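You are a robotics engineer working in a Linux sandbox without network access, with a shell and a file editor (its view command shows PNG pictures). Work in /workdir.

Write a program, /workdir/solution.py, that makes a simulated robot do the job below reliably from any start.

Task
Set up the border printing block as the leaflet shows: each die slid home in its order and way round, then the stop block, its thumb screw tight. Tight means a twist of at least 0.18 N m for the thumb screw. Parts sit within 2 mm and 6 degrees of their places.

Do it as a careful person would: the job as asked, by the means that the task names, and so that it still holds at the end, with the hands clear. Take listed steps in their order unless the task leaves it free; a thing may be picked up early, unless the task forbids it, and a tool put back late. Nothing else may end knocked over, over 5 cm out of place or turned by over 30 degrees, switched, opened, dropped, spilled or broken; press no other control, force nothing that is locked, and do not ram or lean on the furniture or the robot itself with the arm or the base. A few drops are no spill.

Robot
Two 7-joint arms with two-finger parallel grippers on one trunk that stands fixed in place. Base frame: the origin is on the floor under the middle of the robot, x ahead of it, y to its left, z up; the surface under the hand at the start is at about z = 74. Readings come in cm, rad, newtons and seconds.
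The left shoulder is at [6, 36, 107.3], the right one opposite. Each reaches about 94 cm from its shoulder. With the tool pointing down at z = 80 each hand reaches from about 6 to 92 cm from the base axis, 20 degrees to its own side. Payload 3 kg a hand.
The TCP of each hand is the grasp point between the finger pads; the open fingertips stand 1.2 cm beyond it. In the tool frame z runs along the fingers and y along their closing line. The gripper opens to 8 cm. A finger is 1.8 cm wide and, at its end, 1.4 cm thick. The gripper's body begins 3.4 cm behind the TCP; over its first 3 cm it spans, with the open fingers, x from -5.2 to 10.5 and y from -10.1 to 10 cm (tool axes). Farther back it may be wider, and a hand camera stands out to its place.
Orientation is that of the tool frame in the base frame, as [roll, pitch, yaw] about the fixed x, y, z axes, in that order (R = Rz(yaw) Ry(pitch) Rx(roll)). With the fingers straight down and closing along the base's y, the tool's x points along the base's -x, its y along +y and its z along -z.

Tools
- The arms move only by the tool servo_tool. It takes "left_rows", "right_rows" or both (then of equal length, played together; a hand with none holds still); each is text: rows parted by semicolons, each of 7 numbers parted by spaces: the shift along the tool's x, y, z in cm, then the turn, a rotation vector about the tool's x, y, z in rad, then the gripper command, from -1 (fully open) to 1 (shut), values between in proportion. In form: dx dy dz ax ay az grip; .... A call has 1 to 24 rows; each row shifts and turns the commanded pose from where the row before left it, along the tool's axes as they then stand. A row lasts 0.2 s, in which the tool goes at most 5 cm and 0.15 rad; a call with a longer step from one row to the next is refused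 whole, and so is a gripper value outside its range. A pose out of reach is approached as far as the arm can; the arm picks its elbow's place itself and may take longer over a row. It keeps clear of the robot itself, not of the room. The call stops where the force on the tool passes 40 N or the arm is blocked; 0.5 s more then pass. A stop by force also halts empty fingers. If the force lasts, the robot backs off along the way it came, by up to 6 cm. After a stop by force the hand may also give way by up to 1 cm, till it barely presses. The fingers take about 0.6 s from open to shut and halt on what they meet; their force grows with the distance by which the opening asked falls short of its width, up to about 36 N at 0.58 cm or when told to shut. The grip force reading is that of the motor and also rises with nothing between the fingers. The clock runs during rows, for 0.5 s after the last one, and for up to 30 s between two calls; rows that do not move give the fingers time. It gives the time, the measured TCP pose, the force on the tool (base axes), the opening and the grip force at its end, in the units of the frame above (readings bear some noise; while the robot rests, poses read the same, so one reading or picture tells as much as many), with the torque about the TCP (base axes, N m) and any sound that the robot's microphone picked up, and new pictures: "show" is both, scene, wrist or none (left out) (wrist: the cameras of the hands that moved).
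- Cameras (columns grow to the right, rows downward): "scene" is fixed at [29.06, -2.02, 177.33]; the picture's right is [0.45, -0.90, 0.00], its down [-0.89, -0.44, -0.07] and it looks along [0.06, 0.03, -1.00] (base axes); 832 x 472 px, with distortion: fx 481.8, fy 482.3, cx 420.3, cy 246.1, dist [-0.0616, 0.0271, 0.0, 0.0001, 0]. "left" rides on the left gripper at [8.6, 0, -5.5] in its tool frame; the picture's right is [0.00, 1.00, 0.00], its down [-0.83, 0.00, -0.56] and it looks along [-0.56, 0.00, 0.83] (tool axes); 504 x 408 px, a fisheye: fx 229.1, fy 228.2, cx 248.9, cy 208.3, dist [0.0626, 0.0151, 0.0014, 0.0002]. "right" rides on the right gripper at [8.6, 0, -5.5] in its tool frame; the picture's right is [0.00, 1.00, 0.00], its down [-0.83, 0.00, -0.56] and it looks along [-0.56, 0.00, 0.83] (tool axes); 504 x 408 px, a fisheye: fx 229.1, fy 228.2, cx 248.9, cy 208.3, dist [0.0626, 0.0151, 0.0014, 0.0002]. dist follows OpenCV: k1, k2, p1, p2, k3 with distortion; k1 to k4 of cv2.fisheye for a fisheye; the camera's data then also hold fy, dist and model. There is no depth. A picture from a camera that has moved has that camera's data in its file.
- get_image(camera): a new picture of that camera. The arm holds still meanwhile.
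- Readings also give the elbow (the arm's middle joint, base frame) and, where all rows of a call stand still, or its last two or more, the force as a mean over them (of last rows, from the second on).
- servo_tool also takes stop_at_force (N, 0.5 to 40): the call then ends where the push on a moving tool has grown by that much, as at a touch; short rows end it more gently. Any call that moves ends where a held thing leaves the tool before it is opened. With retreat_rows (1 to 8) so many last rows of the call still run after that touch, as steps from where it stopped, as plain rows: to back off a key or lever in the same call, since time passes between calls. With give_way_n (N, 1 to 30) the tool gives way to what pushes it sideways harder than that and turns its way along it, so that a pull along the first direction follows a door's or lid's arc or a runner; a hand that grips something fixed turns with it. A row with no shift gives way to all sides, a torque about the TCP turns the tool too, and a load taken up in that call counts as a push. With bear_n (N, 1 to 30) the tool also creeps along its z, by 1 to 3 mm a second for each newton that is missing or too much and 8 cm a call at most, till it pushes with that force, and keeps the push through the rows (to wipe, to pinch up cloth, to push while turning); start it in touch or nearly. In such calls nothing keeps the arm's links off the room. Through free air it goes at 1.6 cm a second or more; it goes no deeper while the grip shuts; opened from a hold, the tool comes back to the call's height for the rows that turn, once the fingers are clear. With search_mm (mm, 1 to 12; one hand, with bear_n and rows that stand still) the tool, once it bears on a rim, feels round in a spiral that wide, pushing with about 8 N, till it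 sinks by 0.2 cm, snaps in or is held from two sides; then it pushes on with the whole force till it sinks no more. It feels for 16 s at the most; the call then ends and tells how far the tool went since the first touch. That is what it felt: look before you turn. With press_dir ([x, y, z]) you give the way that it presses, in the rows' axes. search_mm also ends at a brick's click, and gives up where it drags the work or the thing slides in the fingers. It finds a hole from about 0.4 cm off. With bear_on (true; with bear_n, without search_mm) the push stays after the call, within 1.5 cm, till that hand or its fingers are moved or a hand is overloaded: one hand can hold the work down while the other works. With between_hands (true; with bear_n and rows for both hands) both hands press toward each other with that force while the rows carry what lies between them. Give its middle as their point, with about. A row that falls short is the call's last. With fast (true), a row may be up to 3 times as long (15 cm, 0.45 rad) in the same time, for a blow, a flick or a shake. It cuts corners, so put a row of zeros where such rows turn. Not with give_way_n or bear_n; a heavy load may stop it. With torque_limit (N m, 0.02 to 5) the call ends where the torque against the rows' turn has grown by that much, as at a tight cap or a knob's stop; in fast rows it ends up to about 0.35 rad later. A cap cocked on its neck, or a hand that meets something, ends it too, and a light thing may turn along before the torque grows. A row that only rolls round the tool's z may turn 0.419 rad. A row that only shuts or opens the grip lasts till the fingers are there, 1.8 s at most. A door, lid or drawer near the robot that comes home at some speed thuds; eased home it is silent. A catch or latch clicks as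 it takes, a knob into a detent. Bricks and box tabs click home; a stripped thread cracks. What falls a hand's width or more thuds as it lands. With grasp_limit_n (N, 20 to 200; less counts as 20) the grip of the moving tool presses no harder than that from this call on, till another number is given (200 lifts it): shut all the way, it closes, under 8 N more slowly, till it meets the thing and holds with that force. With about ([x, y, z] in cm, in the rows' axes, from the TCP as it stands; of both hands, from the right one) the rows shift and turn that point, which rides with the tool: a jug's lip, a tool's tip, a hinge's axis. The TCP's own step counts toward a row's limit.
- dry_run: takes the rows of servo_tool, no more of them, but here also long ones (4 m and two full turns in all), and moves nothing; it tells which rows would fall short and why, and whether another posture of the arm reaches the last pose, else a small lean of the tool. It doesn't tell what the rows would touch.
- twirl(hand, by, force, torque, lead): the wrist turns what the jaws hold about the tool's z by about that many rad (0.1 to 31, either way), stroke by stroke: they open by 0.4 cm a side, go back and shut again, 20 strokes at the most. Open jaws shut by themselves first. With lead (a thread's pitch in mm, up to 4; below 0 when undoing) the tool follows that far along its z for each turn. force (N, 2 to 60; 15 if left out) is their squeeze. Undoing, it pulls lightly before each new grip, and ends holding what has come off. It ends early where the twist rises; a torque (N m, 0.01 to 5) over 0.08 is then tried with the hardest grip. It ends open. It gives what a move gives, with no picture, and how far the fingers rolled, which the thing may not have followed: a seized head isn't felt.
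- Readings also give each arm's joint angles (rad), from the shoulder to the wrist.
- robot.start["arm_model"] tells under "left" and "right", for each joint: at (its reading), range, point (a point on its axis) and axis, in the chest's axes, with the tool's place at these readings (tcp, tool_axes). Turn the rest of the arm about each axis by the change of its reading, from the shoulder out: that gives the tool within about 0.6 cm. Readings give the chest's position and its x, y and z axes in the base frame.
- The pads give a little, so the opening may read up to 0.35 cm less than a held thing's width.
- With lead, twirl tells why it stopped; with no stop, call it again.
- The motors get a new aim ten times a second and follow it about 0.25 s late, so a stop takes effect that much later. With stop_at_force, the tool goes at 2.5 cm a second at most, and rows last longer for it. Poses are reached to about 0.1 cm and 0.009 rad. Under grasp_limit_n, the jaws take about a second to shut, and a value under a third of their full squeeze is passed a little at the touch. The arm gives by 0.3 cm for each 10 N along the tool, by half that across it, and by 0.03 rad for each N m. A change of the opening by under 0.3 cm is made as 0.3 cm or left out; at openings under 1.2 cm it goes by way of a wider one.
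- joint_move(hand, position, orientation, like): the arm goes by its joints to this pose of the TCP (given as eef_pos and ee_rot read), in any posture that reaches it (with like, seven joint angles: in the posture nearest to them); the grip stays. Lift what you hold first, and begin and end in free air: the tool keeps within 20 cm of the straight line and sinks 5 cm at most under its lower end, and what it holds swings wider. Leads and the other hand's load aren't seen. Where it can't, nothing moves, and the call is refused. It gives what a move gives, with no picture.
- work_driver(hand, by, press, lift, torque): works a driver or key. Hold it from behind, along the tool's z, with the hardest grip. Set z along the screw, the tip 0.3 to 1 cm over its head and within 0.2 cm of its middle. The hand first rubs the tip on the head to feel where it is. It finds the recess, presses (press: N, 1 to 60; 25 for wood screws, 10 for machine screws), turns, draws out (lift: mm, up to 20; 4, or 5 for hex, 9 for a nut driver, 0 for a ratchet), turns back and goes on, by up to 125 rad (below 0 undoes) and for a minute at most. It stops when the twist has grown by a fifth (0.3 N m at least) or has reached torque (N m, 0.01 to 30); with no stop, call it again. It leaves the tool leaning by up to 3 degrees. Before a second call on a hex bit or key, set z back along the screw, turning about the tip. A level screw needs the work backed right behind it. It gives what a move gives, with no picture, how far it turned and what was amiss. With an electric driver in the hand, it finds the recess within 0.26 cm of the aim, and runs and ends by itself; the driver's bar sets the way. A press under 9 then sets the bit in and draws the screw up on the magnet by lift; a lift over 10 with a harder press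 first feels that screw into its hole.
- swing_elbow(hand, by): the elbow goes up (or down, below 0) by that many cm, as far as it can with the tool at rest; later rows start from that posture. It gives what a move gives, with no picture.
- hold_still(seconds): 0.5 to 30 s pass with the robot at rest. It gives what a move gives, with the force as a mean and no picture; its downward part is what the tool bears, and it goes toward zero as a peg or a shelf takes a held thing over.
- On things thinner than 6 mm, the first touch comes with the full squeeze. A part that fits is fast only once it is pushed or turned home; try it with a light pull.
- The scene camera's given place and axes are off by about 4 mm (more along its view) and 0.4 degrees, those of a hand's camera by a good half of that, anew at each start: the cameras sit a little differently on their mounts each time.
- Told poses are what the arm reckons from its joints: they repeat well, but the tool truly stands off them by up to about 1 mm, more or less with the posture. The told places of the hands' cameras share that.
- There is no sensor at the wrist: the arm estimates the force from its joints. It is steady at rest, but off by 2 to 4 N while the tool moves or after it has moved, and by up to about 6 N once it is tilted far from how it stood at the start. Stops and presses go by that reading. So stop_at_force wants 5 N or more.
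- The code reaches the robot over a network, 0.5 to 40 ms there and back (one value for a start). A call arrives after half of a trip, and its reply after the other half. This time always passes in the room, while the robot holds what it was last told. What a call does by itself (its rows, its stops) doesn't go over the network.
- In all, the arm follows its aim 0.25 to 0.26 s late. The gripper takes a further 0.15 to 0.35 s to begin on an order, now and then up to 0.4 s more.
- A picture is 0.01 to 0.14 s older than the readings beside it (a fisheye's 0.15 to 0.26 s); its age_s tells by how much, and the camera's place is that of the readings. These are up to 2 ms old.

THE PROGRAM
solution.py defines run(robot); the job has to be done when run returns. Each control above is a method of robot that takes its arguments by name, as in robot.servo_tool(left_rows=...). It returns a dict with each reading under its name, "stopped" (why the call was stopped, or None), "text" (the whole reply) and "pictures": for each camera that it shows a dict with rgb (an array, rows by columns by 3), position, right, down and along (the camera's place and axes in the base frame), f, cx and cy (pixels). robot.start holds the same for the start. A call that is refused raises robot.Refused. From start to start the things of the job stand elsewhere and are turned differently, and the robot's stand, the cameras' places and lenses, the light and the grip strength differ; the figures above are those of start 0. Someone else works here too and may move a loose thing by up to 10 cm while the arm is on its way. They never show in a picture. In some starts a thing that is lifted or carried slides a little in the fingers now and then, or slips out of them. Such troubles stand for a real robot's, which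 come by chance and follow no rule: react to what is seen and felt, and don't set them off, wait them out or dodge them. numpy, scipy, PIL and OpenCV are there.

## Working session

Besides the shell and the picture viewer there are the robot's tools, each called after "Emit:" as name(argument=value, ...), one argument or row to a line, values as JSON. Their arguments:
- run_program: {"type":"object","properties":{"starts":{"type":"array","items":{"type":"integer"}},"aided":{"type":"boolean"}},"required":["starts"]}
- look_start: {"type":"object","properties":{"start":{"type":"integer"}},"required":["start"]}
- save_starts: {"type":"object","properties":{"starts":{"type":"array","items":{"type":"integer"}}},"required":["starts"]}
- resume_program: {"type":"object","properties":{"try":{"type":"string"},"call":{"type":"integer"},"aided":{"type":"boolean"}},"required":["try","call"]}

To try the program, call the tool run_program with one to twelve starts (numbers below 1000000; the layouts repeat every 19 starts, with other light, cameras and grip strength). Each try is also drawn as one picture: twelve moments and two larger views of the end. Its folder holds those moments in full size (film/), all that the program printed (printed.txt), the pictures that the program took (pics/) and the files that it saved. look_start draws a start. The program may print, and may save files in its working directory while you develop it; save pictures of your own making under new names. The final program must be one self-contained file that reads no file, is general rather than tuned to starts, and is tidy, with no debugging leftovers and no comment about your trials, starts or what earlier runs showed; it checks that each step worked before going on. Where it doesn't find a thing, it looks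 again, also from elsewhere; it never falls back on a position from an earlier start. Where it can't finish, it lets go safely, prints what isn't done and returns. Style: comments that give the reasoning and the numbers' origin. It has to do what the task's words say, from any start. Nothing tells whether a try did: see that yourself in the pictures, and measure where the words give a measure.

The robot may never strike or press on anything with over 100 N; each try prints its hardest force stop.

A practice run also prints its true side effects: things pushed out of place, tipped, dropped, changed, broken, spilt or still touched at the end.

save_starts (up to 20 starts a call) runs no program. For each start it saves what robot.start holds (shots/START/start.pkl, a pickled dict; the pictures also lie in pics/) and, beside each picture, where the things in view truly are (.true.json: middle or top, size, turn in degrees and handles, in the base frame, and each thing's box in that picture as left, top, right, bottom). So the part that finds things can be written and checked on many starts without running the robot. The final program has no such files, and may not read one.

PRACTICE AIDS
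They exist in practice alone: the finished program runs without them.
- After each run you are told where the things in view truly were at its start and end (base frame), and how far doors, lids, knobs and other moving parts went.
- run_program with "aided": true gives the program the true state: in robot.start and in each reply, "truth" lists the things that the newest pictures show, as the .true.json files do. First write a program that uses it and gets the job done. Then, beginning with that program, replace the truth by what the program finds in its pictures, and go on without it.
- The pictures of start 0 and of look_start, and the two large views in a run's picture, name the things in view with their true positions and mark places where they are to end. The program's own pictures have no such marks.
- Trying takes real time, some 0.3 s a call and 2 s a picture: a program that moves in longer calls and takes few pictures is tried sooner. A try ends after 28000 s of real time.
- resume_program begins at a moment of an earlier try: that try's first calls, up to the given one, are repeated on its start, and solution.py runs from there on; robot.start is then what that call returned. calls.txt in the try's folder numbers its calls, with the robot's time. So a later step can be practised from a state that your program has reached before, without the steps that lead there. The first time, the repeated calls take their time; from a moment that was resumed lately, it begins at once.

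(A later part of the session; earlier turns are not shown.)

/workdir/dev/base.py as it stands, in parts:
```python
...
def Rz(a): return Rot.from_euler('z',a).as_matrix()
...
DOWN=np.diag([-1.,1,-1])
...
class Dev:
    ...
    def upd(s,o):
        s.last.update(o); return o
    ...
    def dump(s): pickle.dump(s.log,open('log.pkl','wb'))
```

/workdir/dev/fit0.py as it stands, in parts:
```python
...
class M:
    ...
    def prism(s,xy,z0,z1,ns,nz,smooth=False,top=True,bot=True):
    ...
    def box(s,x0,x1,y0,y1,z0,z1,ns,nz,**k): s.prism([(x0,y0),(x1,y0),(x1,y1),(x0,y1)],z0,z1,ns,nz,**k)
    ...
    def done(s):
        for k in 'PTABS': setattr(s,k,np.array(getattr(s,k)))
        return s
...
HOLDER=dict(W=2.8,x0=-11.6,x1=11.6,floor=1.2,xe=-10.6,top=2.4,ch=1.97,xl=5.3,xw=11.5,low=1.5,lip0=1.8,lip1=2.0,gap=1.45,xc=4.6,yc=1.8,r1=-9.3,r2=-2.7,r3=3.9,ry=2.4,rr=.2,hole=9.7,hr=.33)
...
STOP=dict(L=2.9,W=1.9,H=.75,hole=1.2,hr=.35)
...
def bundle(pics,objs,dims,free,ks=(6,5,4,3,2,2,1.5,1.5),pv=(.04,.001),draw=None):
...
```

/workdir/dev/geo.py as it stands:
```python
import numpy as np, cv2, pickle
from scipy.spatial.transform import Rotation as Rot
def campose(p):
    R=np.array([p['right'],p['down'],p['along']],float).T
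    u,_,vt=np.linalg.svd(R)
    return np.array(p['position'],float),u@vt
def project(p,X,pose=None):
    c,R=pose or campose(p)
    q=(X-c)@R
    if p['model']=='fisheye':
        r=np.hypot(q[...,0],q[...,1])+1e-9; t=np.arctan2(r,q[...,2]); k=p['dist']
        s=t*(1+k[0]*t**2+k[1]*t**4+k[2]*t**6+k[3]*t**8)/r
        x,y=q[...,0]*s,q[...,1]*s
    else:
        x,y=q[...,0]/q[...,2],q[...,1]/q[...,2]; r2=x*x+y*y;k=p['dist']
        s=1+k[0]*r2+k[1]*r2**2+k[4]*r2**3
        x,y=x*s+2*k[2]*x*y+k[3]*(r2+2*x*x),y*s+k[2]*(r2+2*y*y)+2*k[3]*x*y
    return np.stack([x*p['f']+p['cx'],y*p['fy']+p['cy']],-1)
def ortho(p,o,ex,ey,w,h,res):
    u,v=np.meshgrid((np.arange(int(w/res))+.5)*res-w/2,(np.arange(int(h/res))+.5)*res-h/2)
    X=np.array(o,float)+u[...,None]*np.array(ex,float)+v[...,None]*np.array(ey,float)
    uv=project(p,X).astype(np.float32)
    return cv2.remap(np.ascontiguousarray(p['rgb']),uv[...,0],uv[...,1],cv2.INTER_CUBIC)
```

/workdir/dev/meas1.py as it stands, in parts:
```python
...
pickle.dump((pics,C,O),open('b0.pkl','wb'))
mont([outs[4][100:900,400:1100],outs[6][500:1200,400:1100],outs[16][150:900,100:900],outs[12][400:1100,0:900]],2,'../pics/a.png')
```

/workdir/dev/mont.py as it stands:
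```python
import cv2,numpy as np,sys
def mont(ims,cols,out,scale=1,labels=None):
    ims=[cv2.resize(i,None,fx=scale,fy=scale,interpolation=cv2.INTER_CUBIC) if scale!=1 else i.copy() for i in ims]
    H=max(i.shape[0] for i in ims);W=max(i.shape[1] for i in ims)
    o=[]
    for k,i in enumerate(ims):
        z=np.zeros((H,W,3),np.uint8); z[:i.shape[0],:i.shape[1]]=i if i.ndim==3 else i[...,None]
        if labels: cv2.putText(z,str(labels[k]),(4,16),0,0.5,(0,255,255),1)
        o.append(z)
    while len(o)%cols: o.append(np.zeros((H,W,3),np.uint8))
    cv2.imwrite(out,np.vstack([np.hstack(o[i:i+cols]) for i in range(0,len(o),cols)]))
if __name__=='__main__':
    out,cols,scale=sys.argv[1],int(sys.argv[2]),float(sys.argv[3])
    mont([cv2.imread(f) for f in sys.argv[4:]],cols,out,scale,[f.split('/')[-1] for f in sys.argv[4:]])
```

View /workdir/pics/a.png

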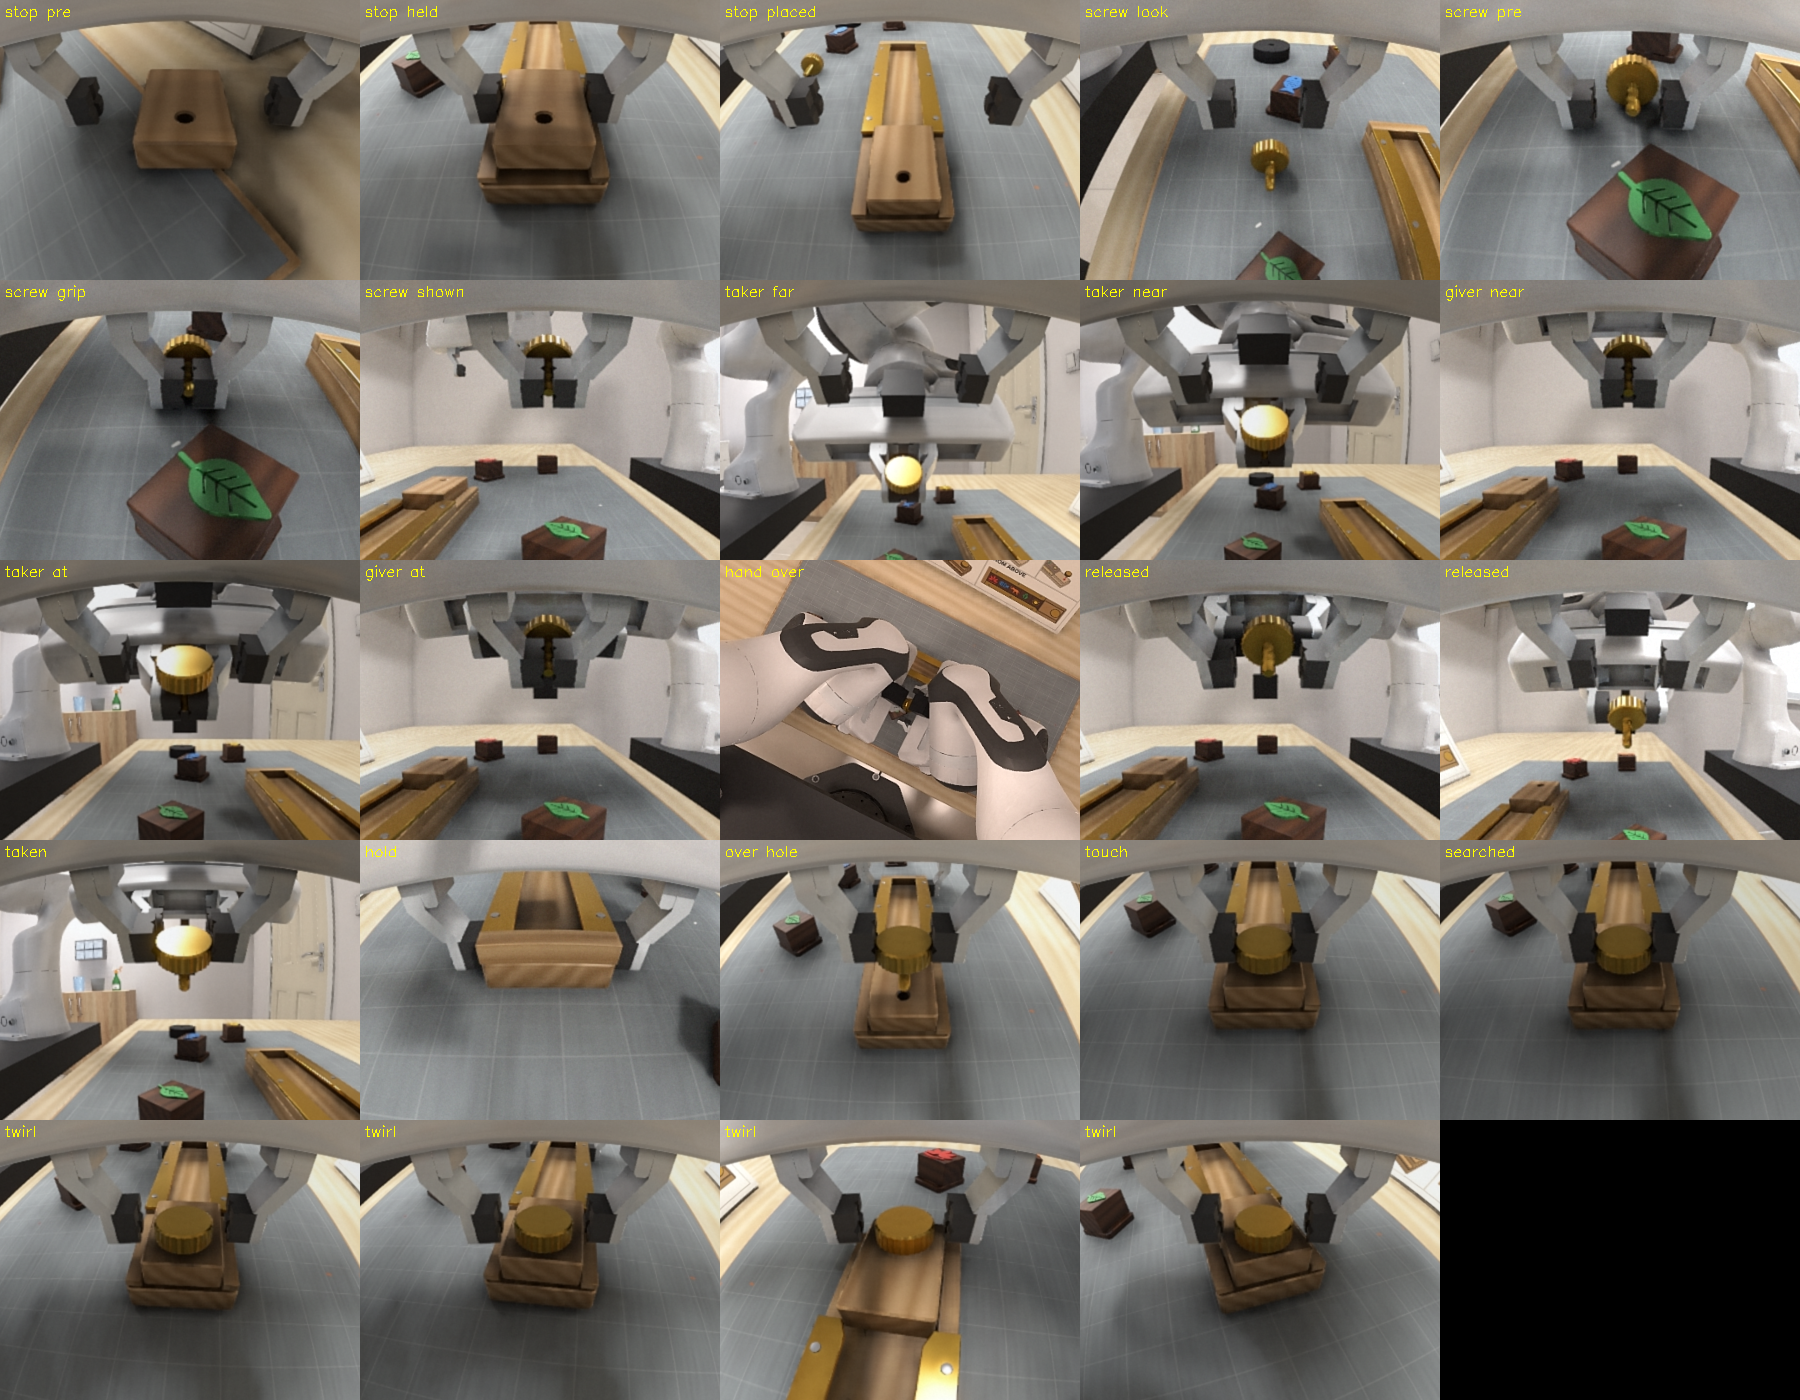

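```bash
cd /workdir; cat > dev/ex4.py <<'EOF'
def run(robot):
    d=Dev(robot); truth={}
    def T(a): return Rz(np.radians(a))@DOWN
    def note(o):
        for t in o.get('truth',[]): truth[t['name']]=t
    note(robot.start)
    def fmt(rows): return '; '.join(' '.join('%.5f'%v for v in r) for r in rows)
    def both(goals,tag=None):
        rows={h:d.rows(h,np.array(p,float),R,4.8,.145) for h,(p,R) in goals.items()}
        n=max(len(r) for r in rows.values())+(2 if tag else 0)
        for h in rows: rows[h]+=[[0]*6+[-1]]*(n-len(rows[h]))
        for i in range(0,n,24):
            k={'show':'wrist'} if tag and i+24>=n else {}
            o=d.upd(robot.servo_tool(**{h+'_rows':fmt(r[i:i+24]) for h,r in rows.items()},**k))
        note(o)
        if tag:
            for h in goals:
                p=o['pictures'][h] if h in o['pictures'] else robot.get_image(camera=h)['pictures'][h]
                d.log.append((tag,h,p,{k:v for k,v in d.last.items() if k not in('pictures','text','truth')},dict(truth)))
    for x,yl,yr in ((58,30,-10),(58,10,-30),(38,10,-30),(38,30,-10)):
        both({'left':([x,yl,104],DOWN),'right':([x,yr,104],DOWN)},'over')
    H=np.array(truth['die holder']['centre'])
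    park={'left':([35,42,100],DOWN),'right':([35,-42,100],DOWN)}
    both(park)
    names=[n for n in truth if 'die' in n.split()[-1] or n in('stop block','thumb screw')]
    for h in ('left','right'):
        mine=[n for n in names if (truth[n]['centre'][1]>0)==(h=='left')]
        for n in sorted(mine,key=lambda n:truth[n]['centre'][0]):
            c=np.array(truth[n]['centre']); y=(truth[n]['yaw']+45)%90-45
            both({h:(c+[-1,0,13],DOWN)},'far '+n)
            c=np.array(truth[n]['centre'])
            both({h:(c+[0,0,5.5],T(y))},'near '+n)
        if h=='right': both({h:(H+[0,-8,9],T(90))},'holder')
        else: both({h:(H+[0,-8,9],T(-90))},'holder')
        both({h:park[h]})
    d.dump()
EOF
cat dev/base.py dev/ex4.py > solution.py
```

```text
(no output)
```

Emit:
run_program(
  starts=[19,20,21,22,23,24,25,26,27,28],
  aided=true,
)

```text
start 19: the program ran to its end; ended at 47 s after 23 calls; force stops 0; side effects: none; picture: runs/006_start19/film.png
truly, at the start (base frame, cm): lotus die middle [48.3, -21.5, 76.2], turned 140.0 degrees; fish die middle [40.9, 16.7, 76.2], turned -114.0 degrees; elephant die middle [39.7, -26.4, 76.2], turned 4.0 degrees; leaf die middle [39.2, 1.3, 76.2], turned -129.0 degrees; sun die middle [48.0, 25.8, 76.2], turned 96.0 degrees; stop block middle [63.3, -25.0, 75.5], turned -121.0 degrees; thumb screw middle [38.6, 8.4, 76.1], turned -86.0 degrees; printing block leaflet middle [80.4, -2.1, 87.3], turned -93.0 degrees; die holder middle [49.5, 1.0, 76.0], turned -90.0 degrees; grey project board middle [46.5, 1.0, 74.4], turned -90.0 degrees; screw rest middle [39.5, 29.0, 75.7], turned -90.0 degrees
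truly, at the end (base frame, cm): lotus die middle [48.3, -21.5, 76.2], turned 140.0 degrees; fish die middle [40.9, 16.7, 76.2], turned -114.0 degrees; elephant die middle [39.7, -26.4, 76.2], turned 4.0 degrees; leaf die middle [39.2, 1.3, 76.2], turned -129.0 degrees; sun die middle [48.0, 25.8, 76.2], turned 96.0 degrees; stop block middle [63.3, -25.0, 75.5], turned -121.0 degrees; thumb screw middle [38.6, 8.4, 76.1], turned -86.0 degrees; screw rest middle [39.5, 29.0, 75.7], turned -90.0 degrees

start 20: the program ran to its end; ended at 49 s after 23 calls; force stops 0; side effects: none; picture: runs/006_start20/film.png
truly, at the start (base frame, cm): lotus die middle [52.2, -20.6, 76.2], turned 63.0 degrees; fish die middle [68.9, 21.5, 76.2], turned 152.0 degrees; elephant die middle [45.6, -7.7, 76.2], turned -24.0 degrees; leaf die middle [41.3, 9.9, 76.2], turned 71.0 degrees; sun die middle [73.8, 0.5, 76.0], turned -96.0 degrees; stop block middle [51.5, 7.2, 75.5], turned -43.0 degrees; thumb screw middle [45.7, 33.4, 76.1], turned 22.0 degrees; screw rest middle [49.5, 39.0, 75.7], turned -90.0 degrees; die holder middle [59.5, 11.0, 76.0], turned -90.0 degrees; grey project board middle [56.5, 11.0, 74.4], turned -90.0 degrees
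truly, at the end (base frame, cm): lotus die middle [52.2, -20.6, 76.2], turned 63.0 degrees; fish die middle [68.9, 21.5, 76.2], turned 152.0 degrees; elephant die middle [45.6, -7.7, 76.2], turned -24.0 degrees; leaf die middle [41.3, 9.9, 76.2], turned 71.0 degrees; sun die middle [73.8, 0.5, 76.0], turned -96.0 degrees; stop block middle [51.5, 7.2, 75.5], turned -43.0 degrees; thumb screw middle [45.7, 33.4, 76.1], turned 22.0 degrees; screw rest middle [49.5, 39.0, 75.7], turned -90.0 degrees

start 21: the program ran to its end; ended at 46 s after 23 calls; force stops 0; side effects: none; picture: runs/006_start21/film.png
truly, at the start (base frame, cm): lotus die middle [54.8, -21.9, 76.2], turned 46.0 degrees; fish die middle [77.2, 18.6, 76.2], turned -119.0 degrees; elephant die middle [59.1, -14.4, 76.2], turned -1.0 degrees; leaf die middle [75.8, 8.3, 76.2], turned -15.0 degrees; sun die middle [48.3, 38.9, 76.2], turned -71.0 degrees; stop block middle [46.2, -8.5, 75.5], turned 8.0 degrees; thumb screw middle [59.4, 36.9, 76.1], turned -132.0 degrees; screw rest middle [54.5, 34.0, 75.7], turned -90.0 degrees; die holder middle [64.5, 6.0, 76.0], turned -90.0 degrees; grey project board middle [61.5, 6.0, 74.4], turned -90.0 degrees
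truly, at the end (base frame, cm): lotus die middle [54.8, -21.9, 76.2], turned 46.0 degrees; fish die middle [77.2, 18.6, 76.2], turned -119.0 degrees; elephant die middle [59.1, -14.4, 76.2], turned -1.0 degrees; leaf die middle [71.0, 14.6, 76.2], turned -17.0 degrees; sun die middle [48.3, 38.9, 76.2], turned -71.0 degrees; stop block middle [46.2, -8.5, 75.5], turned 8.0 degrees; thumb screw middle [59.4, 36.9, 76.1], turned -132.0 degrees; screw rest middle [54.5, 34.0, 75.7], turned -90.0 degrees

start 22: the program ran to its end; ended at 46 s after 23 calls; force stops 0; side effects: none; picture: runs/006_start22/film.png
truly, at the start (base frame, cm): lotus die middle [38.2, -35.6, 76.2], turned -104.0 degrees; fish die middle [29.3, 9.9, 76.1], turned -82.0 degrees; elephant die middle [44.2, -25.6, 76.2], turned 155.0 degrees; leaf die middle [38.1, 9.4, 76.2], turned -120.0 degrees; sun die middle [57.4, -3.3, 76.2], turned 117.0 degrees; stop block middle [56.7, -31.5, 75.5], turned -156.0 degrees; thumb screw middle [59.4, 5.1, 76.1], turned 83.0 degrees; die holder middle [49.5, -4.0, 76.0], turned -90.0 degrees; grey project board middle [46.5, -4.0, 74.4], turned -90.0 degrees; screw rest middle [39.5, 24.0, 75.7], turned -90.0 degrees; printing block leaflet middle [78.2, -5.2, 87.3], turned -84.0 degrees
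truly, at the end (base frame, cm): lotus die middle [38.2, -35.6, 76.2], turned -104.0 degrees; fish die middle [29.3, 9.9, 76.1], turned -82.0 degrees; elephant die middle [44.2, -25.6, 76.2], turned 155.0 degrees; leaf die middle [38.1, 9.4, 76.2], turned -120.0 degrees; sun die middle [57.4, -3.3, 76.2], turned 117.0 degrees; stop block middle [56.7, -31.5, 75.5], turned -156.0 degrees; thumb screw middle [59.4, 5.1, 76.1], turned 83.0 degrees; screw rest middle [39.5, 24.0, 75.7], turned -90.0 degrees

start 23: the program ran to its end; ended at 49 s after 23 calls; force stops 0; side effects: none; picture: runs/006_start23/film.png
truly, at the start (base frame, cm): lotus die middle [37.1, -30.9, 76.2], turned 114.0 degrees; fish die middle [54.4, 23.4, 76.2], turned 8.0 degrees; elephant die middle [48.2, -20.9, 76.2], turned -19.0 degrees; leaf die middle [45.8, 11.3, 76.2], turned 167.0 degrees; sun die middle [61.8, 10.2, 76.2], turned 179.0 degrees; stop block middle [57.5, -21.0, 75.5], turned -39.0 degrees; thumb screw middle [32.7, -2.2, 76.1], turned 19.0 degrees; die holder middle [49.5, -4.0, 76.0], turned -90.0 degrees; grey project board middle [46.5, -4.0, 74.4], turned -90.0 degrees; screw rest middle [39.5, 24.0, 75.7], turned -90.0 degrees
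truly, at the end (base frame, cm): lotus die middle [37.1, -30.9, 76.2], turned 114.0 degrees; fish die middle [54.4, 23.4, 76.2], turned 8.0 degrees; elephant die middle [48.2, -20.9, 76.2], turned -19.0 degrees; leaf die middle [45.8, 11.3, 76.2], turned 167.0 degrees; sun die middle [61.8, 10.2, 76.2], turned 179.0 degrees; stop block middle [57.5, -21.0, 75.5], turned -39.0 degrees; thumb screw middle [32.7, -2.2, 76.1], turned 19.0 degrees; screw rest middle [39.5, 24.0, 75.7], turned -90.0 degrees

start 24: the program ran to its end; ended at 47 s after 23 calls; force stops 0; side effects: none; picture: runs/006_start24/film.png
truly, at the start (base frame, cm): lotus die middle [36.1, -23.5, 76.2], turned -46.0 degrees; fish die middle [33.7, 17.9, 76.2], turned 144.0 degrees; elephant die middle [41.3, -15.8, 76.2], turned -108.0 degrees; leaf die middle [55.8, 16.2, 76.2], turned 1.0 degrees; sun die middle [60.3, 26.4, 76.2], turned -87.0 degrees; stop block middle [36.0, 11.5, 75.5], turned -173.0 degrees; thumb screw middle [42.5, 16.8, 76.1], turned -177.0 degrees; screw rest middle [39.5, 34.0, 75.7], turned -90.0 degrees; die holder middle [49.5, 6.0, 76.0], turned -90.0 degrees; grey project board middle [46.5, 6.0, 74.4], turned -90.0 degrees; printing block leaflet middle [81.3, 3.5, 87.3], turned -74.0 degrees
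truly, at the end (base frame, cm): lotus die middle [36.1, -23.5, 76.2], turned -46.0 degrees; fish die middle [33.7, 17.9, 76.2], turned 144.0 degrees; elephant die middle [41.3, -15.8, 76.2], turned -108.0 degrees; leaf die middle [55.8, 16.2, 76.2], turned 1.0 degrees; sun die middle [60.3, 26.4, 76.2], turned -87.0 degrees; stop block middle [36.0, 11.5, 75.5], turned -173.0 degrees; thumb screw middle [42.5, 16.8, 76.1], turned -177.0 degrees; screw rest middle [39.5, 34.0, 75.7], turned -90.0 degrees

start 25: the program ran to its end; ended at 48 s after 23 calls; force stops 0; side effects: none; picture: runs/006_start25/film.png
truly, at the start (base frame, cm): lotus die middle [50.6, -11.5, 76.2], turned -47.0 degrees; fish die middle [65.9, 6.3, 76.2], turned -103.0 degrees; elephant die middle [48.7, -27.9, 76.2], turned 135.0 degrees; leaf die middle [50.0, -1.6, 76.2], turned 19.0 degrees; sun die middle [40.5, 29.9, 76.2], turned -103.0 degrees; stop block middle [61.7, -17.9, 75.5], turned 90.0 degrees; thumb screw middle [39.5, -4.1, 76.1], turned -60.0 degrees; die holder middle [59.5, 1.0, 76.0], turned -90.0 degrees; screw rest middle [49.5, 29.0, 75.7], turned -90.0 degrees; grey project board middle [56.5, 1.0, 74.4], turned -90.0 degrees; printing block leaflet middle [90.5, -5.3, 87.3], turned -93.0 degrees
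truly, at the end (base frame, cm): lotus die middle [50.6, -11.5, 76.2], turned -47.0 degrees; fish die middle [65.9, 6.3, 76.2], turned -103.0 degrees; elephant die middle [48.7, -27.9, 76.2], turned 135.0 degrees; leaf die middle [50.0, -1.6, 76.2], turned 19.0 degrees; sun die middle [40.5, 29.9, 76.2], turned -103.0 degrees; stop block middle [61.7, -17.9, 75.5], turned 90.0 degrees; thumb screw middle [39.5, -4.1, 76.1], turned -60.0 degrees; screw rest middle [49.5, 29.0, 75.7], turned -90.0 degrees

start 26: the program ran to its end; ended at 49 s after 23 calls; force stops 0; side effects: none; picture: runs/006_start26/film.png
truly, at the start (base frame, cm): lotus die middle [46.9, -34.4, 76.2], turned -70.0 degrees; fish die middle [71.2, 11.1, 76.2], turned 24.0 degrees; elephant die middle [57.3, -24.2, 76.2], turned -124.0 degrees; leaf die middle [68.8, 0.0, 76.2], turned 115.0 degrees; sun die middle [70.2, -7.0, 76.2], turned -68.0 degrees; stop block middle [49.0, -15.3, 75.5], turned 111.0 degrees; thumb screw middle [50.2, -1.7, 76.1], turned -1.0 degrees; die holder middle [59.5, -4.0, 76.0], turned -90.0 degrees; screw rest middle [49.5, 24.0, 75.7], turned -90.0 degrees; grey project board middle [56.5, -4.0, 74.4], turned -90.0 degrees
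truly, at the end (base frame, cm): lotus die middle [46.9, -34.4, 76.2], turned -70.0 degrees; fish die middle [71.2, 11.1, 76.2], turned 24.0 degrees; elephant die middle [57.3, -24.2, 76.2], turned -124.0 degrees; leaf die middle [68.8, 0.0, 76.2], turned 115.0 degrees; sun die middle [70.2, -7.0, 76.2], turned -68.0 degrees; stop block middle [49.0, -15.3, 75.5], turned 111.0 degrees; thumb screw middle [50.2, -1.7, 76.1], turned -1.0 degrees; screw rest middle [49.5, 24.0, 75.7], turned -90.0 degrees

start 27: the program ran to its end; ended at 52 s after 23 calls; force stops 0; side effects: none; picture: runs/006_start27/film.png
truly, at the start (base frame, cm): lotus die middle [62.2, -32.5, 76.2], turned 149.0 degrees; fish die middle [51.7, -3.9, 76.2], turned 39.0 degrees; elephant die middle [56.0, -34.6, 76.2], turned -58.0 degrees; leaf die middle [74.8, 25.6, 76.2], turned 115.0 degrees; sun die middle [77.8, -7.6, 76.2], turned 148.0 degrees; stop block middle [46.9, -18.4, 75.5], turned -22.0 degrees; thumb screw middle [71.1, 2.1, 76.1], turned 116.0 degrees; screw rest middle [54.5, 24.0, 75.7], turned -90.0 degrees; die holder middle [64.5, -4.0, 76.0], turned -90.0 degrees; grey project board middle [61.5, -4.0, 74.4], turned -90.0 degrees
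truly, at the end (base frame, cm): lotus die middle [62.2, -32.5, 76.2], turned 149.0 degrees; fish die middle [51.7, -3.9, 76.2], turned 39.0 degrees; elephant die middle [56.0, -34.6, 76.2], turned -58.0 degrees; leaf die middle [74.8, 25.6, 76.2], turned 115.0 degrees; sun die middle [77.8, -7.6, 76.2], turned 148.0 degrees; stop block middle [46.9, -18.4, 75.5], turned -22.0 degrees; thumb screw middle [71.1, 2.1, 76.1], turned 116.0 degrees; screw rest middle [54.5, 24.0, 75.7], turned -90.0 degrees

start 28: the program ran to its end; ended at 49 s after 23 calls; force stops 0; side effects: none; picture: runs/006_start28/film.png
truly, at the start (base frame, cm): lotus die middle [38.2, -12.5, 76.2], turned 168.0 degrees; fish die middle [31.0, 13.4, 76.2], turned 125.0 degrees; elephant die middle [47.7, -18.4, 76.2], turned 6.0 degrees; leaf die middle [30.1, -7.7, 76.2], turned -19.0 degrees; sun die middle [52.2, 26.4, 76.2], turned -111.0 degrees; stop block middle [62.4, 3.5, 75.5], turned 85.0 degrees; thumb screw middle [60.4, 20.3, 76.1], turned -40.0 degrees; screw rest middle [39.5, 29.0, 75.7], turned -90.0 degrees; printing block leaflet middle [79.9, -2.3, 87.3], turned -87.0 degrees; die holder middle [49.5, 1.0, 76.0], turned -90.0 degrees; grey project board middle [46.5, 1.0, 74.4], turned -90.0 degrees
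truly, at the end (base frame, cm): lotus die middle [38.2, -12.5, 76.2], turned 168.0 degrees; fish die middle [31.0, 13.4, 76.2], turned 125.0 degrees; elephant die middle [47.7, -18.4, 76.2], turned 6.0 degrees; leaf die middle [30.1, -7.7, 76.2], turned -19.0 degrees; sun die middle [52.2, 26.4, 76.2], turned -111.0 degrees; stop block middle [62.4, 3.5, 75.5], turned 85.0 degrees; thumb screw middle [60.4, 20.3, 76.1], turned -40.0 degrees; screw rest middle [39.5, 29.0, 75.7], turned -90.0 degrees
```

Emit:
run_program(
  starts=[29,30,31,32,33,34,35,36,37],
  aided=true,
)

```text
start 29: the program ran to its end; ended at 46 s after 23 calls; force stops 0; side effects: none; picture: runs/007_start29/film.png
truly, at the start (base frame, cm): lotus die middle [43.0, -22.9, 76.2], turned 176.0 degrees; fish die middle [25.5, 19.0, 76.2], turned 81.0 degrees; elephant die middle [42.0, -15.8, 76.2], turned -142.0 degrees; leaf die middle [57.5, 24.4, 76.2], turned 180.0 degrees; sun die middle [58.7, 4.0, 76.1], turned -105.0 degrees; stop block middle [28.4, 2.1, 75.5], turned 179.0 degrees; thumb screw middle [51.2, 10.2, 76.1], turned -84.0 degrees; die holder middle [44.5, 6.0, 76.0], turned -90.0 degrees; grey project board middle [41.5, 6.0, 74.4], turned -90.0 degrees; printing block leaflet middle [75.7, 3.1, 87.3], turned -92.0 degrees; screw rest middle [34.5, 34.0, 75.7], turned -90.0 degrees
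truly, at the end (base frame, cm): lotus die middle [43.0, -22.9, 76.2], turned 176.0 degrees; fish die middle [25.5, 19.0, 76.2], turned 81.0 degrees; elephant die middle [42.0, -15.8, 76.2], turned -142.0 degrees; leaf die middle [57.5, 24.4, 76.2], turned 180.0 degrees; sun die middle [58.7, 4.0, 76.1], turned -105.0 degrees; stop block middle [28.4, 2.1, 75.5], turned 179.0 degrees; thumb screw middle [51.2, 10.2, 76.1], turned -84.0 degrees; screw rest middle [34.5, 34.0, 75.7], turned -90.0 degrees; die holder middle [44.5, 6.0, 76.0], turned -90.0 degrees; grey project board middle [41.5, 6.0, 74.4], turned -90.0 degrees

start 30: the program ran to its end; ended at 53 s after 23 calls; force stops 0; side effects: none; picture: runs/007_start30/film.png
truly, at the start (base frame, cm): lotus die middle [58.6, -35.7, 76.2], turned -161.0 degrees; fish die middle [76.8, -12.1, 76.2], turned 45.0 degrees; elephant die middle [52.6, -29.4, 76.2], turned -36.0 degrees; leaf die middle [61.1, 3.5, 76.2], turned 46.0 degrees; sun die middle [54.5, -4.5, 76.2], turned -100.0 degrees; stop block middle [75.1, -36.3, 75.5], turned 139.0 degrees; thumb screw middle [46.4, -9.6, 76.1], turned 124.0 degrees; screw rest middle [54.5, 14.0, 75.7], turned -90.0 degrees; die holder middle [64.5, -14.0, 76.0], turned -90.0 degrees; grey project board middle [61.5, -14.0, 74.4], turned -90.0 degrees
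truly, at the end (base frame, cm): lotus die middle [58.6, -35.7, 76.2], turned -161.0 degrees; fish die middle [76.8, -12.1, 76.2], turned 45.0 degrees; elephant die middle [52.6, -29.4, 76.2], turned -36.0 degrees; leaf die middle [61.1, 3.5, 76.2], turned 46.0 degrees; sun die middle [54.5, -4.5, 76.2], turned -100.0 degrees; stop block middle [75.1, -36.3, 75.5], turned 139.0 degrees; thumb screw middle [46.4, -9.6, 76.1], turned 124.0 degrees; screw rest middle [54.5, 14.0, 75.7], turned -90.0 degrees

start 31: the program ran to its end; ended at 48 s after 23 calls; force stops 0; side effects: none; picture: runs/007_start31/film.png
truly, at the start (base frame, cm): lotus die middle [41.0, -29.7, 76.2], turned 66.0 degrees; fish die middle [35.6, -1.7, 76.2], turned -90.0 degrees; elephant die middle [46.1, -36.1, 76.2], turned 92.0 degrees; leaf die middle [46.5, -8.8, 76.2], turned 130.0 degrees; sun die middle [64.9, -10.2, 76.2], turned 105.0 degrees; stop block middle [45.0, -17.9, 75.5], turned 38.0 degrees; thumb screw middle [67.7, 13.2, 76.1], turned 53.0 degrees; die holder middle [54.5, -9.0, 76.0], turned -90.0 degrees; grey project board middle [51.5, -9.0, 74.4], turned -90.0 degrees; screw rest middle [44.5, 19.0, 75.7], turned -90.0 degrees; printing block leaflet middle [82.2, -12.2, 87.3], turned -87.0 degrees
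truly, at the end (base frame, cm): lotus die middle [41.0, -29.7, 76.2], turned 66.0 degrees; fish die middle [35.6, -1.7, 76.2], turned -90.0 degrees; elephant die middle [46.1, -36.1, 76.2], turned 92.0 degrees; leaf die middle [46.5, -8.8, 76.2], turned 130.0 degrees; sun die middle [64.9, -10.2, 76.2], turned 105.0 degrees; stop block middle [45.0, -17.9, 75.5], turned 38.0 degrees; thumb screw middle [67.7, 13.2, 76.1], turned 53.0 degrees; screw rest middle [44.5, 19.0, 75.7], turned -90.0 degrees; grey project board middle [51.5, -9.0, 74.4], turned -90.0 degrees

start 32: the program ran to its end; ended at 46 s after 23 calls; force stops 0; side effects: none; picture: runs/007_start32/film.png
truly, at the start (base frame, cm): lotus die middle [53.8, -20.1, 76.2], turned 175.0 degrees; fish die middle [71.5, 6.1, 76.2], turned 63.0 degrees; elephant die middle [56.4, -14.4, 76.2], turned -16.0 degrees; leaf die middle [52.0, -4.9, 76.2], turned 162.0 degrees; sun die middle [52.3, 6.3, 76.2], turned -132.0 degrees; stop block middle [58.3, -29.0, 75.3], turned 8.0 degrees; thumb screw middle [41.8, 14.3, 75.6], turned -151.0 degrees; screw rest middle [54.5, 34.0, 75.7], turned -90.0 degrees; die holder middle [64.5, 6.0, 76.0], turned -90.0 degrees; grey project board middle [61.5, 6.0, 74.4], turned -90.0 degrees
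truly, at the end (base frame, cm): lotus die middle [53.8, -20.1, 76.2], turned 175.0 degrees; fish die middle [71.5, 6.1, 76.2], turned 63.0 degrees; elephant die middle [56.4, -14.4, 76.2], turned -16.0 degrees; leaf die middle [52.0, -4.9, 76.2], turned 162.0 degrees; sun die middle [52.3, 6.3, 76.2], turned -132.0 degrees; stop block middle [58.3, -29.0, 75.3], turned 8.0 degrees; thumb screw middle [41.8, 14.3, 75.6], turned -151.0 degrees; screw rest middle [54.5, 34.0, 75.7], turned -90.0 degrees

start 33: the program ran to its end; ended at 51 s after 23 calls; force stops 0; side effects: none; picture: runs/007_start33/film.png
truly, at the start (base frame, cm): lotus die middle [47.5, -37.4, 76.2], turned 140.0 degrees; fish die middle [60.9, 23.1, 76.2], turned -94.0 degrees; elephant die middle [53.9, -36.7, 76.2], turned -13.0 degrees; leaf die middle [42.7, 3.8, 76.2], turned 54.0 degrees; sun die middle [71.6, -1.5, 76.2], turned -117.0 degrees; stop block middle [45.3, -11.2, 75.5], turned -167.0 degrees; thumb screw middle [42.0, -3.4, 76.1], turned 14.0 degrees; die holder middle [59.5, -9.0, 76.0], turned -90.0 degrees; grey project board middle [56.5, -9.0, 74.4], turned -90.0 degrees; screw rest middle [49.5, 19.0, 75.7], turned -90.0 degrees; printing block leaflet middle [88.7, -12.7, 87.3], turned -86.0 degrees
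truly, at the end (base frame, cm): lotus die middle [47.5, -37.4, 76.2], turned 140.0 degrees; fish die middle [60.9, 23.1, 76.2], turned -94.0 degrees; elephant die middle [53.9, -36.7, 76.2], turned -13.0 degrees; leaf die middle [42.7, 3.8, 76.2], turned 54.0 degrees; sun die middle [71.6, -1.5, 76.2], turned -117.0 degrees; stop block middle [45.3, -11.2, 75.5], turned -167.0 degrees; thumb screw middle [42.0, -3.4, 76.1], turned 14.0 degrees; screw rest middle [49.5, 19.0, 75.7], turned -90.0 degrees

start 34: the program ran to its end; ended at 50 s after 23 calls; force stops 0; side effects: none; picture: runs/007_start34/film.png
truly, at the start (base frame, cm): lotus die middle [32.1, -13.3, 76.2], turned 150.0 degrees; fish die middle [32.5, 7.5, 76.2], turned 146.0 degrees; elephant die middle [41.4, -19.4, 76.2], turned 22.0 degrees; leaf die middle [27.4, -1.8, 76.2], turned -164.0 degrees; sun die middle [25.4, 9.7, 76.2], turned -140.0 degrees; stop block middle [55.3, 2.3, 75.5], turned -119.0 degrees; thumb screw middle [54.4, 15.5, 76.1], turned 154.0 degrees; die holder middle [44.5, 6.0, 76.0], turned -90.0 degrees; screw rest middle [34.5, 34.0, 75.7], turned -90.0 degrees; grey project board middle [41.5, 6.0, 74.4], turned -90.0 degrees; printing block leaflet middle [75.2, 0.3, 87.3], turned -83.0 degrees
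truly, at the end (base frame, cm): lotus die middle [32.1, -13.3, 76.2], turned 150.0 degrees; fish die middle [32.5, 7.5, 76.2], turned 146.0 degrees; elephant die middle [41.4, -19.4, 76.2], turned 22.0 degrees; leaf die middle [27.4, -1.8, 76.2], turned -164.0 degrees; sun die middle [25.4, 9.7, 76.2], turned -140.0 degrees; stop block middle [55.3, 2.3, 75.5], turned -119.0 degrees; thumb screw middle [54.4, 15.5, 76.1], turned 154.0 degrees; die holder middle [44.5, 6.0, 76.0], turned -90.0 degrees; grey project board middle [41.5, 6.0, 74.4], turned -90.0 degrees

start 35: the program ran to its end; ended at 48 s after 23 calls; force stops 0; side effects: none; picture: runs/007_start35/film.png
truly, at the start (base frame, cm): lotus die middle [47.6, -19.3, 76.2], turned 23.0 degrees; fish die middle [45.4, 3.1, 76.2], turned -96.0 degrees; elephant die middle [49.3, -28.5, 76.2], turned -42.0 degrees; leaf die middle [38.8, 4.8, 76.2], turned -25.0 degrees; sun die middle [62.1, -5.0, 76.2], turned 102.0 degrees; stop block middle [38.9, -5.4, 75.5], turned 60.0 degrees; thumb screw middle [38.9, 26.8, 76.1], turned 99.0 degrees; die holder middle [54.5, 1.0, 76.0], turned -90.0 degrees; grey project board middle [51.5, 1.0, 74.4], turned -90.0 degrees; screw rest middle [44.5, 29.0, 75.7], turned -90.0 degrees
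truly, at the end (base frame, cm): lotus die middle [47.6, -19.3, 76.2], turned 23.0 degrees; fish die middle [45.4, 3.1, 76.2], turned -96.0 degrees; elephant die middle [49.3, -28.5, 76.2], turned -42.0 degrees; leaf die middle [38.8, 4.8, 76.2], turned -25.0 degrees; sun die middle [62.1, -5.0, 76.2], turned 102.0 degrees; stop block middle [38.9, -5.4, 75.5], turned 60.0 degrees; thumb screw middle [38.9, 26.8, 76.1], turned 99.0 degrees; screw rest middle [44.5, 29.0, 75.7], turned -90.0 degrees

start 36: the program ran to its end; ended at 47 s after 23 calls; force stops 0; side effects: none; picture: runs/007_start36/film.png
truly, at the start (base frame, cm): lotus die middle [56.2, -21.9, 76.2], turned 60.0 degrees; fish die middle [52.7, 17.0, 76.2], turned 52.0 degrees; elephant die middle [54.0, -36.4, 76.2], turned 95.0 degrees; leaf die middle [45.7, 14.9, 76.2], turned -109.0 degrees; sun die middle [41.7, 21.0, 76.2], turned 114.0 degrees; stop block middle [48.3, -1.9, 75.5], turned -179.0 degrees; thumb screw middle [52.6, 29.2, 76.1], turned 174.0 degrees; screw rest middle [49.5, 24.0, 75.7], turned -90.0 degrees; die holder middle [59.5, -4.0, 76.0], turned -90.0 degrees; grey project board middle [56.5, -4.0, 74.4], turned -90.0 degrees; printing block leaflet middle [88.3, -11.7, 87.3], turned -96.0 degrees
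truly, at the end (base frame, cm): lotus die middle [56.2, -21.9, 76.2], turned 60.0 degrees; fish die middle [52.7, 17.0, 76.2], turned 52.0 degrees; elephant die middle [54.0, -36.4, 76.2], turned 95.0 degrees; leaf die middle [45.7, 14.9, 76.2], turned -109.0 degrees; sun die middle [41.7, 21.0, 76.2], turned 114.0 degrees; stop block middle [48.3, -1.9, 75.5], turned -179.0 degrees; thumb screw middle [52.6, 29.2, 76.1], turned 174.0 degrees; screw rest middle [49.5, 24.0, 75.7], turned -90.0 degrees

start 37: the program ran to its end; ended at 46 s after 23 calls; force stops 0; side effects: none; picture: runs/007_start37/film.png
truly, at the start (base frame, cm): lotus die middle [45.0, -28.1, 76.2], turned -34.0 degrees; fish die middle [64.0, 27.4, 76.2], turned -37.0 degrees; elephant die middle [44.8, -34.8, 76.2], turned -86.0 degrees; leaf die middle [42.7, 9.6, 76.2], turned 158.0 degrees; sun die middle [56.1, 31.5, 75.9], turned 13.0 degrees; stop block middle [63.6, -9.5, 75.5], turned 43.0 degrees; thumb screw middle [39.5, 3.4, 76.1], turned 118.0 degrees; die holder middle [54.5, -4.0, 76.0], turned -90.0 degrees; grey project board middle [51.5, -4.0, 74.4], turned -90.0 degrees; screw rest middle [44.5, 24.0, 75.7], turned -90.0 degrees; printing block leaflet middle [83.2, -14.8, 87.3], turned -101.0 degrees
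truly, at the end (base frame, cm): lotus die middle [45.0, -28.1, 76.2], turned -34.0 degrees; fish die middle [64.0, 27.4, 76.2], turned -37.0 degrees; elephant die middle [44.8, -34.8, 76.2], turned -86.0 degrees; leaf die middle [42.7, 9.6, 76.2], turned 158.0 degrees; sun die middle [56.1, 31.5, 75.9], turned 13.0 degrees; stop block middle [63.6, -9.5, 75.5], turned 43.0 degrees; thumb screw middle [39.5, 3.4, 76.1], turned 118.0 degrees; screw rest middle [44.5, 24.0, 75.7], turned -90.0 degrees
```

```bash
cd /workdir; python3 - <<'EOF'
import pickle,sys,cv2,json,glob
sys.path.insert(0,'dev')
from mont import mont
ims=[];lab=[]
for s in (20,22,25,30,32,35):
    L=pickle.load(open(glob.glob(f'runs/*_start{s}/log.pkl')[0],'rb'))
    for i in (1,4): ims.append(L[i][2]['rgb'][::-1,::-1,::-1]); lab.append(s)
mont(ims,4,'pics/a.png',.9,lab)
EOF
```

```text
(no output)
```

View /workdir/pics/a.png

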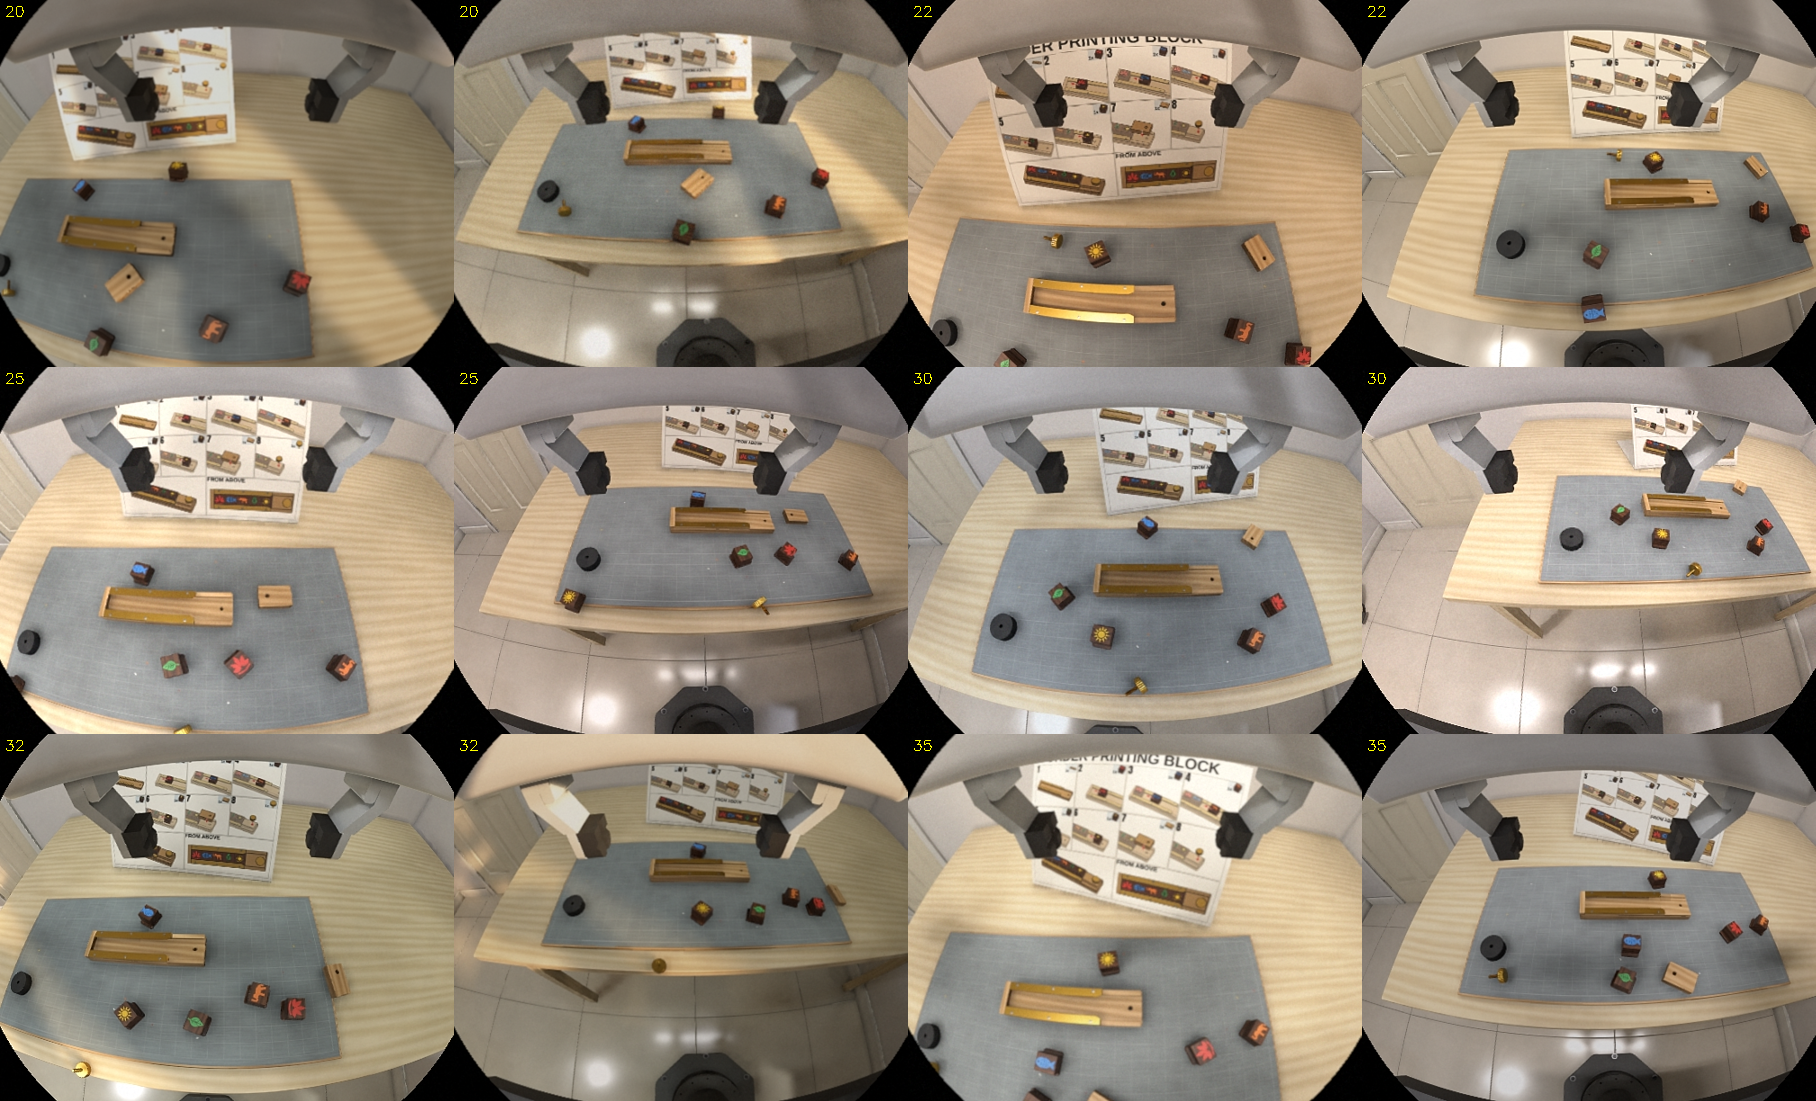

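```bash
cd /workdir/dev; cat > data.py <<'EOF'
import pickle,glob,numpy as np
from scipy.spatial.transform import Rotation as Rot
def load(s): return pickle.load(open(sorted(glob.glob(f'/workdir/runs/00[67]_start{s}/log.pkl'))[0],'rb'))
def RZ(a): return Rot.from_euler('z',a,degrees=True).as_matrix()
EOF
cat > meas2.py <<'EOF'
from fit0 import *
import fit0
from data import *
from mont import mont
import io,contextlib
def die2(d):
    m=M(); a=d['L']; f=d['F']; c=d['c']
    m.box(-a,a,-d['W'],d['W'],.55,d['H'],(10,10),7,bot=False)
    a=d['LF']
    m.prism([(-a+c,-f),(a-c,-f),(a,-f+c),(a,f-c),(a-c,f),(-a+c,f),(-a,f-c),(-a,-f+c)],d['z0'],d['z0']+.45,(8,1,8,1),1)
    return m.done()
H=dict(HOLDER,floor=1.4,low=1.7,lip0=2.05,lip1=2.3,top=2.4,ch=2.0,xl=5.4,xw=11.4,r1=-9.2,r2=-2.6,r3=4.0,hole=9.75)
res=[];tops={};allD=[]
for s in range(19,38):
    L=load(s); T=L[-1][4]; T0=L[0][4]
    pics=[(l[1],l[2]) for l in L[8:]]
    if s==21: continue
    flat=[.04,.04,.02,.001,.001,.01]
    objs=[[holder,'holder',np.array(T['die holder']['centre'])-[0,0,1.2],RZ(-90),[.03,.03,.02,.001,.001,.002]]]; nm=['holder']
    for n,t in T.items():
        if n.endswith(' die') and t['tilt']==0: objs.append([die2,'die',np.array([*t['centre'][:2],74.8]),RZ(t['yaw']),flat]); nm.append(n)
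        if n=='stop block' and t['tilt']==0: objs.append([stop,'stop',np.array([*t['centre'][:2],75.55]),RZ(t['yaw']),flat]); nm.append(n)
    dims=dict(holder=H,die=dict(L=1.6,W=1.4,H=2.7,F=1.9,LF=1.6,c=.2,z0=.05),stop=dict(STOP,hole=1.4))
    with contextlib.redirect_stdout(io.StringIO()):
        D,outs,C,O=bundle(pics,objs,dims,[(a,b) for a in dims for b in dims[a]],ks=(6,5,4,3,2,2,1.5))
    allD.append(D); res.append((s,nm,C,O))
for a in allD[0]: print(a,{k:(round(float(np.median([D[a][k] for D in allD])),2),round(float(np.std([D[a][k] for D in allD])),2)) for k in allD[0][a]})
pickle.dump(res,open('b1.pkl','wb'))
EOF
time python3 meas2.py
cat > motif.py <<'EOF'
from geo import *
from data import *
from mont import mont
res=pickle.load(open('b1.pkl','rb')); tops={}
for s,nm,C,O in res:
    L=load(s)[8:]
    for l,(c,R) in zip(L,C):
        n=l[0][5:]
        if l[0].startswith('near') and n in nm and n.endswith('die'):
            t,Q=O[nm.index(n)]; p=dict(l[2]); p['position']=c; p['right'],p['down'],p['along']=R.T
            tops.setdefault(n,[]).append(ortho(p,t+[0,0,2.8],Q[:,0],-Q[:,1],4,4,.0125))
av={n:np.median(np.array(v),0).astype(np.uint8) for n,v in tops.items()}
pickle.dump(av,open('tops.pkl','wb'))
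mont([a[...,::-1] for a in av.values()],5,'../pics/a.png')
EOF
python3 motif.py
```

```text
Traceback (most recent call last):
  File "/workdir/dev/meas2.py", line 25, in <module>
    D,outs,C,O=bundle(pics,objs,dims,[(a,b) for a in dims for b in dims[a]],ks=(6,5,4,3,2,2,1.5))
               ~~~~~~^^^^^^^^^^^^^^^^^^^^^^^^^^^^^^^^^^^^^^^^^^^^^^^^^^^^^^^^^^^^^^^^^^^^^^^^^^^^
  File "/workdir/dev/fit0.py", line 110, in bundle
    d=dict(D[a]); d[nm]+=1e-3; f=[o[0] for o in objs if o[1]==a][0]; dM[j]=(f(d).P-MM[a].P)/1e-3
                                 ~~~~~~~~~~~~~~~~~~~~~~~~~~~~~~~^^^
IndexError: list index out of range

real	0m0.774s
user	0m0.849s
sys	0m0.098s
Traceback (most recent call last):
  File "/workdir/dev/motif.py", line 4, in <module>
    res=pickle.load(open('b1.pkl','rb')); tops={}
                    ~~~~^^^^^^^^^^^^^^^
FileNotFoundError: [Errno 2] No such file or directory: 'b1.pkl'
```

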